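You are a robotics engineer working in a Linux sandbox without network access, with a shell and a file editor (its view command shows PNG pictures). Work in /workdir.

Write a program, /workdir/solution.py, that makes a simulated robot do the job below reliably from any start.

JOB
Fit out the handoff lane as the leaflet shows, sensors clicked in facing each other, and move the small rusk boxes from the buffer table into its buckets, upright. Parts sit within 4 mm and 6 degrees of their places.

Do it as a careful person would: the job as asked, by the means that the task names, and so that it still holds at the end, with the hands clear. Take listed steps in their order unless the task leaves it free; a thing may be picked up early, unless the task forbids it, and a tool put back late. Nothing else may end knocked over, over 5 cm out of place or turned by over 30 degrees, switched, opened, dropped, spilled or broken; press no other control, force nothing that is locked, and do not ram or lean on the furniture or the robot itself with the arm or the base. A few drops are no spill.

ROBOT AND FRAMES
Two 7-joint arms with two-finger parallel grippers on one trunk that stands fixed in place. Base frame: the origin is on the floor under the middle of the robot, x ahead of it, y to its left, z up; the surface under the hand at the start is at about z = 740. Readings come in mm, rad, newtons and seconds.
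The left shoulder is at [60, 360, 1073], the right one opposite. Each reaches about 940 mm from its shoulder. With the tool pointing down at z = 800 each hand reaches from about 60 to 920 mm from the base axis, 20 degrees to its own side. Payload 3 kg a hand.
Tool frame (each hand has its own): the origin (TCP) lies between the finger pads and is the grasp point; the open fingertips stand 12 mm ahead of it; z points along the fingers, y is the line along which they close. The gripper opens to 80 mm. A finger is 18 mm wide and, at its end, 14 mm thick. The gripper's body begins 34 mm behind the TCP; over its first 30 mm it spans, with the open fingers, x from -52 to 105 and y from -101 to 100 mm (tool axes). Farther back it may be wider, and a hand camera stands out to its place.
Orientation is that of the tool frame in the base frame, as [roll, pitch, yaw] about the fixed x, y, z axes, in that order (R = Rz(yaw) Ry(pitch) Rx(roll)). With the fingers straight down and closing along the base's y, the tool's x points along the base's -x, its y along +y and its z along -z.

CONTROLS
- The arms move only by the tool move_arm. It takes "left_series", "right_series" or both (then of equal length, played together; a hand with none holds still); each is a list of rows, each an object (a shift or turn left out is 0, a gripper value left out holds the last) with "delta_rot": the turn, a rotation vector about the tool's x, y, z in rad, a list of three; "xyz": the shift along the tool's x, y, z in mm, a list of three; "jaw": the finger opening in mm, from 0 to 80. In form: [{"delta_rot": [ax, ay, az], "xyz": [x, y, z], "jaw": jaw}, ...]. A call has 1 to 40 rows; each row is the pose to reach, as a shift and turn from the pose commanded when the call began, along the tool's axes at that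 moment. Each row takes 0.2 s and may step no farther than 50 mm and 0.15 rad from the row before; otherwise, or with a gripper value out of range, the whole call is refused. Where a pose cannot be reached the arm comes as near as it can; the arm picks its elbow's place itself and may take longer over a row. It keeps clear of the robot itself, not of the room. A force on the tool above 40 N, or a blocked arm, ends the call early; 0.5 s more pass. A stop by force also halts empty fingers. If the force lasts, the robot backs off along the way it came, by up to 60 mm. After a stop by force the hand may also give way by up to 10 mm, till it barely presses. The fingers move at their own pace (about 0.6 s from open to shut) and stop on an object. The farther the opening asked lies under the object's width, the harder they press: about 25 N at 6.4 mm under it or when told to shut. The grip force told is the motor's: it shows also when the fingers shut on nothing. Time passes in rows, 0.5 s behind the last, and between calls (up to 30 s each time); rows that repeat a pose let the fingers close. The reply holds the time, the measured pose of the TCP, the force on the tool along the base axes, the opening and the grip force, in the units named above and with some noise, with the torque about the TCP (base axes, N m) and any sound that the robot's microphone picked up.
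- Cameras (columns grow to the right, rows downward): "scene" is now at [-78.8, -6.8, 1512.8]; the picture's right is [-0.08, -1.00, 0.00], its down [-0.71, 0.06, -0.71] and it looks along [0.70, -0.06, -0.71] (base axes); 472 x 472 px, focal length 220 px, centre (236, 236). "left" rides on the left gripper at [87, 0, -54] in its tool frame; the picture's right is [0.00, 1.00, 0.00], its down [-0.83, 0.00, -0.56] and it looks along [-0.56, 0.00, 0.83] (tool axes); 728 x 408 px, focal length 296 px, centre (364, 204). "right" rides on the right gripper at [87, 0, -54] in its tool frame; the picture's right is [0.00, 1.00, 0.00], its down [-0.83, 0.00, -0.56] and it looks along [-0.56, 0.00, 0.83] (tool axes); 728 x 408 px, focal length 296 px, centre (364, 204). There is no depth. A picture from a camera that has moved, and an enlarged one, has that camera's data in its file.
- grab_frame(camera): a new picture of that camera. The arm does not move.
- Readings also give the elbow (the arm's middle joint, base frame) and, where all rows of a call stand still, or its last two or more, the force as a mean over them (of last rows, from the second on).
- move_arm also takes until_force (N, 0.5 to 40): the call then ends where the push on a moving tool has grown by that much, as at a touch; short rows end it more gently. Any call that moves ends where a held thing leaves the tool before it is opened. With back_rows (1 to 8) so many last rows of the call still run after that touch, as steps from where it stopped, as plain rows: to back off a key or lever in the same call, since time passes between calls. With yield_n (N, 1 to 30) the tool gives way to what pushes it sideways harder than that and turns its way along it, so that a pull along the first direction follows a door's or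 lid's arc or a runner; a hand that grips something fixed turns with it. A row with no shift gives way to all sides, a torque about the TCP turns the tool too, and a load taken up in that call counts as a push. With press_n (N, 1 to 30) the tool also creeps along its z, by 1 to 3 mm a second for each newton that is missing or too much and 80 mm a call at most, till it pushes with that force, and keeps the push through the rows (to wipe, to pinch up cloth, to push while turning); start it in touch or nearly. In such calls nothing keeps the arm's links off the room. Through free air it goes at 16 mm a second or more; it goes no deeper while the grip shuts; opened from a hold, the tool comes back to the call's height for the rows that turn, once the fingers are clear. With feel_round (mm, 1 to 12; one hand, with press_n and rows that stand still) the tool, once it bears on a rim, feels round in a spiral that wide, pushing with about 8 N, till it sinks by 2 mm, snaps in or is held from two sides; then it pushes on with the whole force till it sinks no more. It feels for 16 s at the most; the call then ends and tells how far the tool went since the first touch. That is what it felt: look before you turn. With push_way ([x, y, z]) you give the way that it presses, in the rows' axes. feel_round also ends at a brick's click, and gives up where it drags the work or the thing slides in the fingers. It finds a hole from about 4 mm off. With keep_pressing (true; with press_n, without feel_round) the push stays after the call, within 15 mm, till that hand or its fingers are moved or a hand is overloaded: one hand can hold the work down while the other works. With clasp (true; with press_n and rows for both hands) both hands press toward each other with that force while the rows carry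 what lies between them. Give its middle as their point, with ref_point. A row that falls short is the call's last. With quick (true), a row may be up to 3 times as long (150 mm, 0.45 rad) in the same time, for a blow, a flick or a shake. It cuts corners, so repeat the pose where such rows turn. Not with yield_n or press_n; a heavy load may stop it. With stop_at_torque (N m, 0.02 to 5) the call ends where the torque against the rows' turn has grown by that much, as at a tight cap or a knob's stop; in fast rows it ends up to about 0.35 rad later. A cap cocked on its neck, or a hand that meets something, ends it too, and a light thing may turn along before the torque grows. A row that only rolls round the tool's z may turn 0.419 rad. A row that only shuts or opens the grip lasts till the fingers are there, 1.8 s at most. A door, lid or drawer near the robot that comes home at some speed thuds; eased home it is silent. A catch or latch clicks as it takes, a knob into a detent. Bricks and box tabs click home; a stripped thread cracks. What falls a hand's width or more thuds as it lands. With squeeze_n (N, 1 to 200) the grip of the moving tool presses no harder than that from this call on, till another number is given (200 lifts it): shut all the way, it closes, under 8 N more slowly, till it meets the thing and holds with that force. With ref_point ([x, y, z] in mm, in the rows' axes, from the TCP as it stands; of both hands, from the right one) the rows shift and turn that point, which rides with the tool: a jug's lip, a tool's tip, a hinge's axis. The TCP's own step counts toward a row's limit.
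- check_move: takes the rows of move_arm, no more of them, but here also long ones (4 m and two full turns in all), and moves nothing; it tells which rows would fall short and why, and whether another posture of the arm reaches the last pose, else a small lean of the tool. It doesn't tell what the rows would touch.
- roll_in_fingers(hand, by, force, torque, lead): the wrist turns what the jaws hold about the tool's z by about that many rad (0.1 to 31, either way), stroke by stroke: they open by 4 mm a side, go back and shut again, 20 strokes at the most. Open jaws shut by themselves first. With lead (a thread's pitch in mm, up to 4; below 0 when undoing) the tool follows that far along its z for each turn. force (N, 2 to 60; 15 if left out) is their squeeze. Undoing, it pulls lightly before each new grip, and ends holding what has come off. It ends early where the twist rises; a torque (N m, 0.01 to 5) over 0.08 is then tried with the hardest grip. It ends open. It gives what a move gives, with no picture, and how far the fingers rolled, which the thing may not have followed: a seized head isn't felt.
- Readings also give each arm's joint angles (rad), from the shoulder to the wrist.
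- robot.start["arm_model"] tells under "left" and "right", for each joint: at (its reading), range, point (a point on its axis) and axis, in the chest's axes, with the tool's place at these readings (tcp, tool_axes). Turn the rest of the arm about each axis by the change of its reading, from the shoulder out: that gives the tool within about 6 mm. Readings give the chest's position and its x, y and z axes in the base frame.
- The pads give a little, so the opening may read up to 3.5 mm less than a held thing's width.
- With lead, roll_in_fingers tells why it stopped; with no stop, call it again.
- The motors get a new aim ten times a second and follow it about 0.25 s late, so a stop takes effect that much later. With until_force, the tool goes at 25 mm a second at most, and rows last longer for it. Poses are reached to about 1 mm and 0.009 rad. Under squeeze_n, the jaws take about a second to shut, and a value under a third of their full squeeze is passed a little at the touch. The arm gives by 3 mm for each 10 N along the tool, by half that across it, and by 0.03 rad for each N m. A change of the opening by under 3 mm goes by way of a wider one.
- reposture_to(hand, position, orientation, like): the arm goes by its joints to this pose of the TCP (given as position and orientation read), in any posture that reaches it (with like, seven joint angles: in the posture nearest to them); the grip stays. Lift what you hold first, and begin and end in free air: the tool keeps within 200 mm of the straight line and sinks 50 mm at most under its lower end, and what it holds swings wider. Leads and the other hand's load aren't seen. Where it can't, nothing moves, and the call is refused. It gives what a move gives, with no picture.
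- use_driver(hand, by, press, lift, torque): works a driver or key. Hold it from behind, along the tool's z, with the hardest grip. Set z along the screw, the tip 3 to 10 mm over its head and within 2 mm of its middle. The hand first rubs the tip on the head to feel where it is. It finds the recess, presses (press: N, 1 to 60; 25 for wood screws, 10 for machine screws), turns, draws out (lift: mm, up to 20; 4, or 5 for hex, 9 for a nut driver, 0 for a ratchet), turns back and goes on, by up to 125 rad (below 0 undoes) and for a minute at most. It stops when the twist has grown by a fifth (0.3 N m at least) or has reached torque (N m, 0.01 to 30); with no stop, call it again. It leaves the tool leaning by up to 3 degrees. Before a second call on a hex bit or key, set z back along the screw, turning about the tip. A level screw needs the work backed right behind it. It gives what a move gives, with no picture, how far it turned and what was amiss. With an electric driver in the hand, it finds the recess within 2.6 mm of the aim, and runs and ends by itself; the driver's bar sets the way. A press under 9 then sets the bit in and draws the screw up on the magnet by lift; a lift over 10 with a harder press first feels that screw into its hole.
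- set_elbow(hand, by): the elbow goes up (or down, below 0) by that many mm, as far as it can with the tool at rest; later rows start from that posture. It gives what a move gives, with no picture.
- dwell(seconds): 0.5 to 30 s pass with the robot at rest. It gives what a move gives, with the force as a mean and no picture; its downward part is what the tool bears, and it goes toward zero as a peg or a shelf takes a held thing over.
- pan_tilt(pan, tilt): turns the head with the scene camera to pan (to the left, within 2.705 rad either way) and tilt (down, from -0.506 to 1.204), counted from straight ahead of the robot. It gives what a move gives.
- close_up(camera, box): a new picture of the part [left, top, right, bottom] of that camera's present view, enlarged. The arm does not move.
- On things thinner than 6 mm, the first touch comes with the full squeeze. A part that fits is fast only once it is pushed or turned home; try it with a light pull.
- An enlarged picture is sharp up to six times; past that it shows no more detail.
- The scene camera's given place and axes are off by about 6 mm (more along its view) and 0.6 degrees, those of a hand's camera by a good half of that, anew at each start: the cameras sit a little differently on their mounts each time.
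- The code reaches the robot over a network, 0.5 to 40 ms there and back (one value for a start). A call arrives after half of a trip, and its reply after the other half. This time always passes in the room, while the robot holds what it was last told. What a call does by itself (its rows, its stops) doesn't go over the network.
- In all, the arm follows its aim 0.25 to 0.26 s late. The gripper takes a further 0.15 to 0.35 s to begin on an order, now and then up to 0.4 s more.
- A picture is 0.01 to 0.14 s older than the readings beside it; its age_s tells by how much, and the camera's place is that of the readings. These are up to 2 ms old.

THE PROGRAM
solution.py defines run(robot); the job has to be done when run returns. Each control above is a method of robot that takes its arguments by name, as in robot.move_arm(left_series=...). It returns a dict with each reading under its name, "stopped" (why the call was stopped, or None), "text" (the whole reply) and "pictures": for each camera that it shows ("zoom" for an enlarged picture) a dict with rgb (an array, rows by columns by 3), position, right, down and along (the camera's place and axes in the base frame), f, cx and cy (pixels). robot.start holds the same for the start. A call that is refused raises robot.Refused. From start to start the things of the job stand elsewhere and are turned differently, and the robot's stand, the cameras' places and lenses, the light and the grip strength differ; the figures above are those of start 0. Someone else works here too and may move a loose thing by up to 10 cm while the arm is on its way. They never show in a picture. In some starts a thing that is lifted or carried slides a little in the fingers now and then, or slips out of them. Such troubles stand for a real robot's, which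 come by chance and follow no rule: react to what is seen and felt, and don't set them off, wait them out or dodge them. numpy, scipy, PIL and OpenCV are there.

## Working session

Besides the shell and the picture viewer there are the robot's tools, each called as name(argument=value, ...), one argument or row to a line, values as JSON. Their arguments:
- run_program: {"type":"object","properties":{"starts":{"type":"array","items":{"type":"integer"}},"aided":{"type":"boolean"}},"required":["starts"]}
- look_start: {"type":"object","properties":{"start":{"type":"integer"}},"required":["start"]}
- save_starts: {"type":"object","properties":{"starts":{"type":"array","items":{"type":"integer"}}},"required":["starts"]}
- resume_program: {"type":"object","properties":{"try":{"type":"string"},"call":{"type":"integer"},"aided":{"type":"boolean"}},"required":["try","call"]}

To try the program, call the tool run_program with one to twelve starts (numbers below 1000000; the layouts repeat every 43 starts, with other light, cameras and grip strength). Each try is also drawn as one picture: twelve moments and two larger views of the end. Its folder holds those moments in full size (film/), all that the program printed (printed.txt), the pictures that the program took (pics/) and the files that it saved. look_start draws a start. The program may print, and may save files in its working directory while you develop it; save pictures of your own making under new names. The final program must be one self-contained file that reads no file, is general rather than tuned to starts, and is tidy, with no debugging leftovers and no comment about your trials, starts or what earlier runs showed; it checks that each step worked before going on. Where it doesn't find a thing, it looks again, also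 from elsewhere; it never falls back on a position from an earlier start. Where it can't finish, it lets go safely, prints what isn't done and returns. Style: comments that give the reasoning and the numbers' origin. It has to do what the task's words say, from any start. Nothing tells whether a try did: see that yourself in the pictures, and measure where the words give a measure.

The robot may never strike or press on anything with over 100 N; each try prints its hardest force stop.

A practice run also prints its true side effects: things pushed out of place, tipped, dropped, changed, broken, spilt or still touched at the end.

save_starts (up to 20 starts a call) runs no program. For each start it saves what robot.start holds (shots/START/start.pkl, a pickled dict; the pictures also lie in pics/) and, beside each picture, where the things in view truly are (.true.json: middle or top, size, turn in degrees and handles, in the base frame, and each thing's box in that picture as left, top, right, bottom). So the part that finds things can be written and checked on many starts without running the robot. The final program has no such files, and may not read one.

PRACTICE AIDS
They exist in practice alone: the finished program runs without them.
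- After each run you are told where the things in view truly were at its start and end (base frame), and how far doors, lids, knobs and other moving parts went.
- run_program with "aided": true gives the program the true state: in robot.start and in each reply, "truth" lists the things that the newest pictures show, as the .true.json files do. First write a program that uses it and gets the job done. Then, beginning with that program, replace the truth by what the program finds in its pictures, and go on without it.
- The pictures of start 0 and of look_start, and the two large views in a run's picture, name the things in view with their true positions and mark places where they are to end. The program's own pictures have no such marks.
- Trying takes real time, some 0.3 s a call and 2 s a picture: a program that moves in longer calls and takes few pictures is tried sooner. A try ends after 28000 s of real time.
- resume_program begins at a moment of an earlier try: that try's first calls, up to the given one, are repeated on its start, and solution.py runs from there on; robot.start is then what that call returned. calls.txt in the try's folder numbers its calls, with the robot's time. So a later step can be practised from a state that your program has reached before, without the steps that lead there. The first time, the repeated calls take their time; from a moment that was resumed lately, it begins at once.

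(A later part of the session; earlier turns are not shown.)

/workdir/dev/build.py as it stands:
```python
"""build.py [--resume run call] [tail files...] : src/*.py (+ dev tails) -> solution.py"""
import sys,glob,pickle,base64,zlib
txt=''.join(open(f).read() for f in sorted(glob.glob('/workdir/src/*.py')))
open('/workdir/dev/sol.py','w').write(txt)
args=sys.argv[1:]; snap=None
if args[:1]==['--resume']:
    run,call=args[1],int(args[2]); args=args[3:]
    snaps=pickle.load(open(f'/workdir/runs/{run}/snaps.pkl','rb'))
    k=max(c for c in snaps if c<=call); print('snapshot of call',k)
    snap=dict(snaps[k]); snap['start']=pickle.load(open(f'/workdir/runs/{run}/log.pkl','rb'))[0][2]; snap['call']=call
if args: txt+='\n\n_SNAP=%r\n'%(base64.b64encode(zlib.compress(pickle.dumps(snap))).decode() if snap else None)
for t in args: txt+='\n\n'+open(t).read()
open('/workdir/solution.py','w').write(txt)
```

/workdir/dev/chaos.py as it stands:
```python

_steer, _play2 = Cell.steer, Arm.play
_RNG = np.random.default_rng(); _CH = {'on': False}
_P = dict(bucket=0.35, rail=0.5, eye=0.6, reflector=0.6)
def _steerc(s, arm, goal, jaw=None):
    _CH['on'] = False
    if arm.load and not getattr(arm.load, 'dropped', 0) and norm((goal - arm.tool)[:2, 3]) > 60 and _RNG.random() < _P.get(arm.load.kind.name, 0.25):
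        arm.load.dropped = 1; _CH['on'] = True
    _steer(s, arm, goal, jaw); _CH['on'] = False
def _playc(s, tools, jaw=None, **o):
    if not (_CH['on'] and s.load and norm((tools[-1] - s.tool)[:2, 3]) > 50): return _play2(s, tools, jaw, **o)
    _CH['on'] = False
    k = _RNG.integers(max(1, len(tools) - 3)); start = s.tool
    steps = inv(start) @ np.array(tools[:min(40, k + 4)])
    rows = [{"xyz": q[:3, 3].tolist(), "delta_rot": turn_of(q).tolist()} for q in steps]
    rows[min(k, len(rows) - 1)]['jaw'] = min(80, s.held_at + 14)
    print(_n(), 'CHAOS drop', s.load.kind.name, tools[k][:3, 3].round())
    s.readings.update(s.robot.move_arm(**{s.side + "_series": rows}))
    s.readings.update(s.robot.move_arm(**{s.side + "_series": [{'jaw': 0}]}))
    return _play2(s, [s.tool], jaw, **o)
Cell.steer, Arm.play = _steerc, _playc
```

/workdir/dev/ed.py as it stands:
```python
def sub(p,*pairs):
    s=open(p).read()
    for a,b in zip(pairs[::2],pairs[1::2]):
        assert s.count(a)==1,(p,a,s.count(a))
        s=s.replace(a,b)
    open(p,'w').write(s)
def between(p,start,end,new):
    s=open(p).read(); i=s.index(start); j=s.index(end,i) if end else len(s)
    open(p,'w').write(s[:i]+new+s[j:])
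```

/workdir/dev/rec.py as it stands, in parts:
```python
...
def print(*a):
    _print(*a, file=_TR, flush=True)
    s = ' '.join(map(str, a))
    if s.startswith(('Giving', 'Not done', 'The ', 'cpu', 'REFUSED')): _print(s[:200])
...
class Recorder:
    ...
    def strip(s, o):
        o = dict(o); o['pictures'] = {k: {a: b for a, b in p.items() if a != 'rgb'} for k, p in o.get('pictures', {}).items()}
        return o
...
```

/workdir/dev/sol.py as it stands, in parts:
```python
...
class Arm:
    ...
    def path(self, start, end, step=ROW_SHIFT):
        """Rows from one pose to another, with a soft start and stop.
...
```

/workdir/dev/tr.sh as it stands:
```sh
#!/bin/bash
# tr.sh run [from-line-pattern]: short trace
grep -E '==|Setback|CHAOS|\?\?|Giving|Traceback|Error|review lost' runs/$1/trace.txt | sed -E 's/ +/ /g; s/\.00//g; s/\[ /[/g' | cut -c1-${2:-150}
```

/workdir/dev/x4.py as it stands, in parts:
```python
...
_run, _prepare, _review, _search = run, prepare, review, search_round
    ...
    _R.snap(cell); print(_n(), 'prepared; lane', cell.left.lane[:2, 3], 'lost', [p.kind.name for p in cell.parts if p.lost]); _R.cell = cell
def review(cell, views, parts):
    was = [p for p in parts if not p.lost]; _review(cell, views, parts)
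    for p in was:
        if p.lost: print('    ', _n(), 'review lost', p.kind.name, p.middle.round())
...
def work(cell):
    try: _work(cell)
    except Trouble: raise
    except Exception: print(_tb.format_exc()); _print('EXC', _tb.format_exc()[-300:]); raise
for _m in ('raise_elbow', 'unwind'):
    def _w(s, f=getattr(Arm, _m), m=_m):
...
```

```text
EXC , in advance
    take(cell, move)
    ~~~~^^^^^^^^^^^^
  File "solution.py", line 1662, in take
    review(cell, views, [other], EVIDENT if other is part else GONE)
    ~~~~~~^^^^^^^^^^^^^^^^^^^^^^^^^^^^^^^^^^^^^^^^^^^^^^^^^^^^^^^^^^
TypeError: review() takes 3 positional arguments but 4 were given

EXC , in advance
    take(cell, move)
    ~~~~^^^^^^^^^^^^
  File "solution.py", line 1662, in take
    review(cell, views, [other], EVIDENT if other is part else GONE)
    ~~~~~~^^^^^^^^^^^^^^^^^^^^^^^^^^^^^^^^^^^^^^^^^^^^^^^^^^^^^^^^^^
TypeError: review() takes 3 positional arguments but 4 were given

EXC , in advance
    take(cell, move)
    ~~~~^^^^^^^^^^^^
  File "solution.py", line 1662, in take
    review(cell, views, [other], EVIDENT if other is part else GONE)
    ~~~~~~^^^^^^^^^^^^^^^^^^^^^^^^^^^^^^^^^^^^^^^^^^^^^^^^^^^^^^^^^^
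TypeError: review() takes 3 positional arguments but 4 were given

Not done: bucket 1, bucket 2, bucket 3, bucket 4, left rail, right rail, eye, reflector, right box of row 1, left box of row 1, middle box of row 1, right box of row 2, left box of row 2, middle box o
cpu 63 wall 316

start 140: the program ran to its end; ended at 183 s after 90 calls; force stops 0; side effects: none; picture: runs/022_start140/film.png
truly, at the start (base frame, mm): lane bucket middle [438.0, -259.0, 756.0], turned -97.0 degrees; lane bucket middle [597.0, -357.0, 756.0], turned 52.0 degrees; lane bucket middle [706.0, -425.0, 756.0], turned 90.0 degrees; lane bucket middle [805.0, -363.0, 756.0], turned -83.0 degrees; guide rail middle [433.0, -480.0, 750.0], turned -96.0 degrees; guide rail middle [616.0, -625.0, 750.0], turned -124.0 degrees; small rusk box middle [798.0, 207.0, 817.0], turned -81.0 degrees; small rusk box middle [555.0, 289.0, 817.0], turned -98.0 degrees; small rusk box middle [627.0, 278.0, 817.0], turned -87.0 degrees; small rusk box middle [622.0, 120.0, 817.0], turned -95.0 degrees; small rusk box middle [785.0, 283.0, 817.0], turned -94.0 degrees; small rusk box middle [691.0, 145.0, 817.0], turned -98.0 degrees; small rusk box middle [616.0, 202.0, 817.0], turned -164.0 degrees; small rusk box middle [726.0, 204.0, 817.0], turned -88.0 degrees; small rusk box middle [535.0, 206.0, 817.0], turned -85.0 degrees; small rusk box middle [698.0, 309.0, 817.0], turned 12.0 degrees
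truly, at the end (base frame, mm): lane bucket middle [438.0, -259.0, 756.0], turned -97.0 degrees; lane bucket middle [597.0, -357.0, 756.0], turned 52.0 degrees; lane bucket middle [706.0, -425.0, 756.0], turned 90.0 degrees; lane bucket middle [805.0, -363.0, 756.0], turned -83.0 degrees; guide rail middle [433.0, -480.0, 750.0], turned -96.0 degrees; guide rail middle [616.0, -625.0, 750.0], turned -124.0 degrees; small rusk box middle [798.0, 207.0, 817.0], turned -81.0 degrees; small rusk box middle [555.0, 289.0, 817.0], turned -98.0 degrees; small rusk box middle [627.0, 278.0, 817.0], turned -87.0 degrees; small rusk box middle [622.0, 120.0, 817.0], turned -95.0 degrees; small rusk box middle [785.0, 283.0, 817.0], turned -94.0 degrees; small rusk box middle [691.0, 145.0, 817.0], turned -98.0 degrees; small rusk box middle [616.0, 202.0, 817.0], turned -164.0 degrees; small rusk box middle [726.0, 204.0, 817.0], turned -88.0 degrees; small rusk box middle [535.0, 206.0, 817.0], turned -85.0 degrees; small rusk box middle [698.0, 309.0, 817.0], turned 12.0 degrees
EXC , in advance
    take(cell, move)
    ~~~~^^^^^^^^^^^^
  File "solution.py", line 1662, in take
    review(cell, views, [other], EVIDENT if other is part else GONE)
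    ~~~~~~^^^^^^^^^^^^^^^^^^^^^^^^^^^^^^^^^^^^^^^^^^^^^^^^^^^^^^^^^^
TypeError: review() takes 3 positional arguments but 4 were given

EXC , in advance
    take(cell, move)
    ~~~~^^^^^^^^^^^^
  File "solution.py", line 1662, in take
    review(cell, views, [other], EVIDENT if other is part else GONE)
    ~~~~~~^^^^^^^^^^^^^^^^^^^^^^^^^^^^^^^^^^^^^^^^^^^^^^^^^^^^^^^^^^
TypeError: review() takes 3 positional arguments but 4 were given

EXC , in advance
    take(cell, move)
    ~~~~^^^^^^^^^^^^
  File "solution.py", line 1662, in take
    review(cell, views, [other], EVIDENT if other is part else GONE)
    ~~~~~~^^^^^^^^^^^^^^^^^^^^^^^^^^^^^^^^^^^^^^^^^^^^^^^^^^^^^^^^^^
TypeError: review() takes 3 positional arguments but 4 were given

EXC , in advance
    take(cell, move)
    ~~~~^^^^^^^^^^^^
  File "solution.py", line 1662, in take
    review(cell, views, [other], EVIDENT if other is part else GONE)
    ~~~~~~^^^^^^^^^^^^^^^^^^^^^^^^^^^^^^^^^^^^^^^^^^^^^^^^^^^^^^^^^^
TypeError: review() takes 3 positional arguments but 4 were given

EXC , in advance
    take(cell, move)
    ~~~~^^^^^^^^^^^^
  File "solution.py", line 1662, in take
    review(cell, views, [other], EVIDENT if other is part else GONE)
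    ~~~~~~^^^^^^^^^^^^^^^^^^^^^^^^^^^^^^^^^^^^^^^^^^^^^^^^^^^^^^^^^^
TypeError: review() takes 3 positional arguments but 4 were given

EXC , in advance
    take(cell, move)
    ~~~~^^^^^^^^^^^^
  File "solution.py", line 1662, in take
    review(cell, views, [other], EVIDENT if other is part else GONE)
    ~~~~~~^^^^^^^^^^^^^^^^^^^^^^^^^^^^^^^^^^^^^^^^^^^^^^^^^^^^^^^^^^
TypeError: review() takes 3 positional arguments but 4 were given

Not done: bucket 1, bucket 2, bucket 3, bucket 4, left rail, right rail, eye, reflector, right box of row 1, left box of row 1, middle box of row 1, right box of row 2, left box of row 2, middle box o
cpu 40 wall 282
```

```bash
cd /workdir && python - <<'EOF'
import sys
sys.path.insert(0,'dev')
from ed import *
sub('dev/x4.py',
'''def review(cell, views, parts):
    was = [p for p in parts if not p.lost]; _review(cell, views, parts)
''','''def review(cell, views, parts, *a):
    was = [p for p in parts if not p.lost]; _review(cell, views, parts, *a)
''',
'''    except Exception: print(_tb.format_exc()); _print('EXC', _tb.format_exc()[-300:]); raise
''','''    except Exception: print(_tb.format_exc()); _print('EXC', _tb.format_exc()[-60:].strip()); raise
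''')
EOF
python dev/build.py dev/rec.py dev/x4.py
```

```text
(no output)
```

run_program(
  starts=[136,132,138],
)

```text
start 136: the program ran to its end; ended at 1163 s after 616 calls; force stops 0; side effects: none; picture: runs/023_start136/film.png
truly, at the start (base frame, mm): lane bucket middle [549.0, -82.0, 756.0], turned 159.0 degrees; lane bucket middle [716.0, -134.0, 756.0], turned -112.0 degrees; lane bucket middle [822.0, -112.0, 756.0], turned 97.0 degrees; lane bucket middle [910.0, -137.0, 756.0], turned -92.0 degrees; guide rail middle [666.0, -276.0, 750.0], turned -98.0 degrees; guide rail middle [734.0, -337.0, 750.0], turned -90.0 degrees; small rusk box middle [866.0, 399.0, 817.0], turned -2.0 degrees; small rusk box middle [658.0, 482.0, 817.0], turned -20.0 degrees; small rusk box middle [724.0, 494.0, 817.0], turned -89.0 degrees; small rusk box middle [730.0, 342.0, 817.0], turned 42.0 degrees; small rusk box middle [890.0, 488.0, 817.0], turned -93.0 degrees; small rusk box middle [824.0, 330.0, 817.0], turned -93.0 degrees; small rusk box middle [725.0, 411.0, 817.0], turned -90.0 degrees; small rusk box middle [801.0, 445.0, 817.0], turned -82.0 degrees; small rusk box middle [646.0, 410.0, 817.0], turned -112.0 degrees; small rusk box middle [799.0, 522.0, 817.0], turned -29.0 degrees
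truly, at the end (base frame, mm): lane bucket middle [882.0, 100.0, 796.0], turned 90.0 degrees; lane bucket middle [804.0, 101.0, 796.0], turned -90.0 degrees; lane bucket middle [726.0, 101.0, 796.0], turned 90.0 degrees; lane bucket middle [648.0, 101.0, 796.0], turned -90.0 degrees; guide rail middle [765.0, 188.0, 824.0], turned 90.0 degrees; guide rail middle [765.0, 13.0, 824.0], turned 90.0 degrees; small rusk box middle [648.0, 142.0, 828.0], turned -90.0 degrees; small rusk box middle [805.0, 102.0, 828.0], turned -90.0 degrees; small rusk box middle [883.0, 59.0, 828.0], turned 90.0 degrees; small rusk box middle [726.0, 142.0, 828.0], turned 90.0 degrees; small rusk box middle [883.0, 100.0, 828.0], turned -90.0 degrees; small rusk box middle [726.0, 59.0, 828.0], turned -90.0 degrees; small rusk box middle [648.0, 101.0, 828.0], turned 90.0 degrees; small rusk box middle [805.0, 142.0, 828.0], turned -90.0 degrees; small rusk box middle [727.0, 101.0, 828.0], turned 90.0 degrees; small rusk box middle [883.0, 141.0, 828.0], turned -90.0 degrees
The lane is fitted out and filled.
cpu 160 wall 1021

start 132: the program ran to its end; ended at 801 s after 453 calls; force stops 0; side effects: none; picture: runs/023_start132/film.png
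truly, at the start (base frame, mm): lane bucket middle [401.0, -64.0, 756.0], turned 117.0 degrees; lane bucket middle [528.0, -219.0, 756.0], turned 169.0 degrees; lane bucket middle [796.0, -201.0, 756.0], turned -75.0 degrees; lane bucket middle [653.0, -98.0, 756.0], turned 179.0 degrees; guide rail middle [557.0, -482.0, 750.0], turned -70.0 degrees; guide rail middle [644.0, -368.0, 750.0], turned -87.0 degrees; small rusk box middle [791.0, 394.0, 817.0], turned 48.0 degrees; small rusk box middle [551.0, 487.0, 817.0], turned -77.0 degrees; small rusk box middle [624.0, 444.0, 817.0], turned -89.0 degrees; small rusk box middle [627.0, 266.0, 817.0], turned -143.0 degrees; small rusk box middle [766.0, 482.0, 817.0], turned -80.0 degrees; small rusk box middle [717.0, 289.0, 817.0], turned -91.0 degrees; small rusk box middle [610.0, 380.0, 817.0], turned -68.0 degrees; small rusk box middle [688.0, 371.0, 817.0], turned -72.0 degrees; small rusk box middle [535.0, 359.0, 817.0], turned -85.0 degrees; small rusk box middle [696.0, 450.0, 817.0], turned -92.0 degrees
truly, at the end (base frame, mm): lane bucket middle [782.0, 50.0, 796.0], turned -90.0 degrees; lane bucket middle [548.0, 50.0, 796.0], turned 90.0 degrees; lane bucket middle [626.0, 50.0, 796.0], turned -90.0 degrees; lane bucket middle [704.0, 50.0, 796.0], turned 90.0 degrees; guide rail middle [665.0, -37.0, 824.0], turned -90.0 degrees; guide rail middle [665.0, 137.0, 824.0], turned 90.0 degrees; small rusk box middle [705.0, 9.0, 828.0], turned 90.0 degrees; small rusk box middle [626.0, 9.0, 828.0], turned -90.0 degrees; small rusk box middle [548.0, 9.0, 828.0], turned 90.0 degrees; small rusk box middle [782.0, 92.0, 828.0], turned -90.0 degrees; small rusk box middle [781.0, 51.0, 828.0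], turned -90.0 degrees; small rusk box middle [704.0, 92.0, 828.0], turned -90.0 degrees; small rusk box middle [549.0, 51.0, 828.0], turned -90.0 degrees; small rusk box middle [704.0, 50.0, 828.0], turned -90.0 degrees; small rusk box middle [547.0, 91.0, 828.0], turned -90.0 degrees; small rusk box middle [625.0, 92.0, 828.0], turned -90.0 degrees
The lane is fitted out and filled.
cpu 80 wall 725

start 138: the program ran to its end; ended at 833 s after 486 calls; force stops 0; side effects: none; picture: runs/023_start138/film.png
truly, at the start (base frame, mm): lane bucket middle [489.0, -281.0, 756.0], turned 127.0 degrees; lane bucket middle [637.0, -224.0, 756.0], turned -93.0 degrees; lane bucket middle [725.0, -254.0, 756.0], turned -90.0 degrees; lane bucket middle [814.0, -235.0, 756.0], turned -104.0 degrees; guide rail middle [527.0, -511.0, 750.0], turned 82.0 degrees; guide rail middle [568.0, -448.0, 750.0], turned -92.0 degrees; small rusk box middle [776.0, 321.0, 817.0], turned -96.0 degrees; small rusk box middle [557.0, 414.0, 817.0], turned 3.0 degrees; small rusk box middle [637.0, 378.0, 817.0], turned -93.0 degrees; small rusk box middle [637.0, 243.0, 817.0], turned -86.0 degrees; small rusk box middle [802.0, 401.0, 817.0], turned -94.0 degrees; small rusk box middle [713.0, 221.0, 817.0], turned -136.0 degrees; small rusk box middle [633.0, 307.0, 817.0], turned -87.0 degrees; small rusk box middle [698.0, 322.0, 817.0], turned -90.0 degrees; small rusk box middle [538.0, 314.0, 817.0], turned -79.0 degrees; small rusk box middle [721.0, 386.0, 817.0], turned -100.0 degrees
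truly, at the end (base frame, mm): lane bucket middle [704.0, 1.0, 796.0], turned 90.0 degrees; lane bucket middle [782.0, 0.0, 796.0], turned 90.0 degrees; lane bucket middle [626.0, 1.0, 796.0], turned -90.0 degrees; lane bucket middle [548.0, 1.0, 796.0], turned -90.0 degrees; guide rail middle [665.0, 88.0, 824.0], turned 90.0 degrees; guide rail middle [665.0, -87.0, 824.0], turned -90.0 degrees; small rusk box middle [705.0, -40.0, 828.0], turned -90.0 degrees; small rusk box middle [704.0, 1.0, 828.0], turned -90.0 degrees; small rusk box middle [781.0, 41.0, 828.0], turned -90.0 degrees; small rusk box middle [547.0, -41.0, 828.0], turned -90.0 degrees; small rusk box middle [783.0, 0.0, 828.0], turned -90.0 degrees; small rusk box middle [705.0, 42.0, 828.0], turned -90.0 degrees; small rusk box middle [547.0, 1.0, 828.0], turned -90.0 degrees; small rusk box middle [626.0, -41.0, 828.0], turned -90.0 degrees; small rusk box middle [548.0, 42.0, 828.0], turned -90.0 degrees; small rusk box middle [626.0, 42.0, 828.0], turned -90.0 degrees
The lane is fitted out and filled.
cpu 83 wall 760
```

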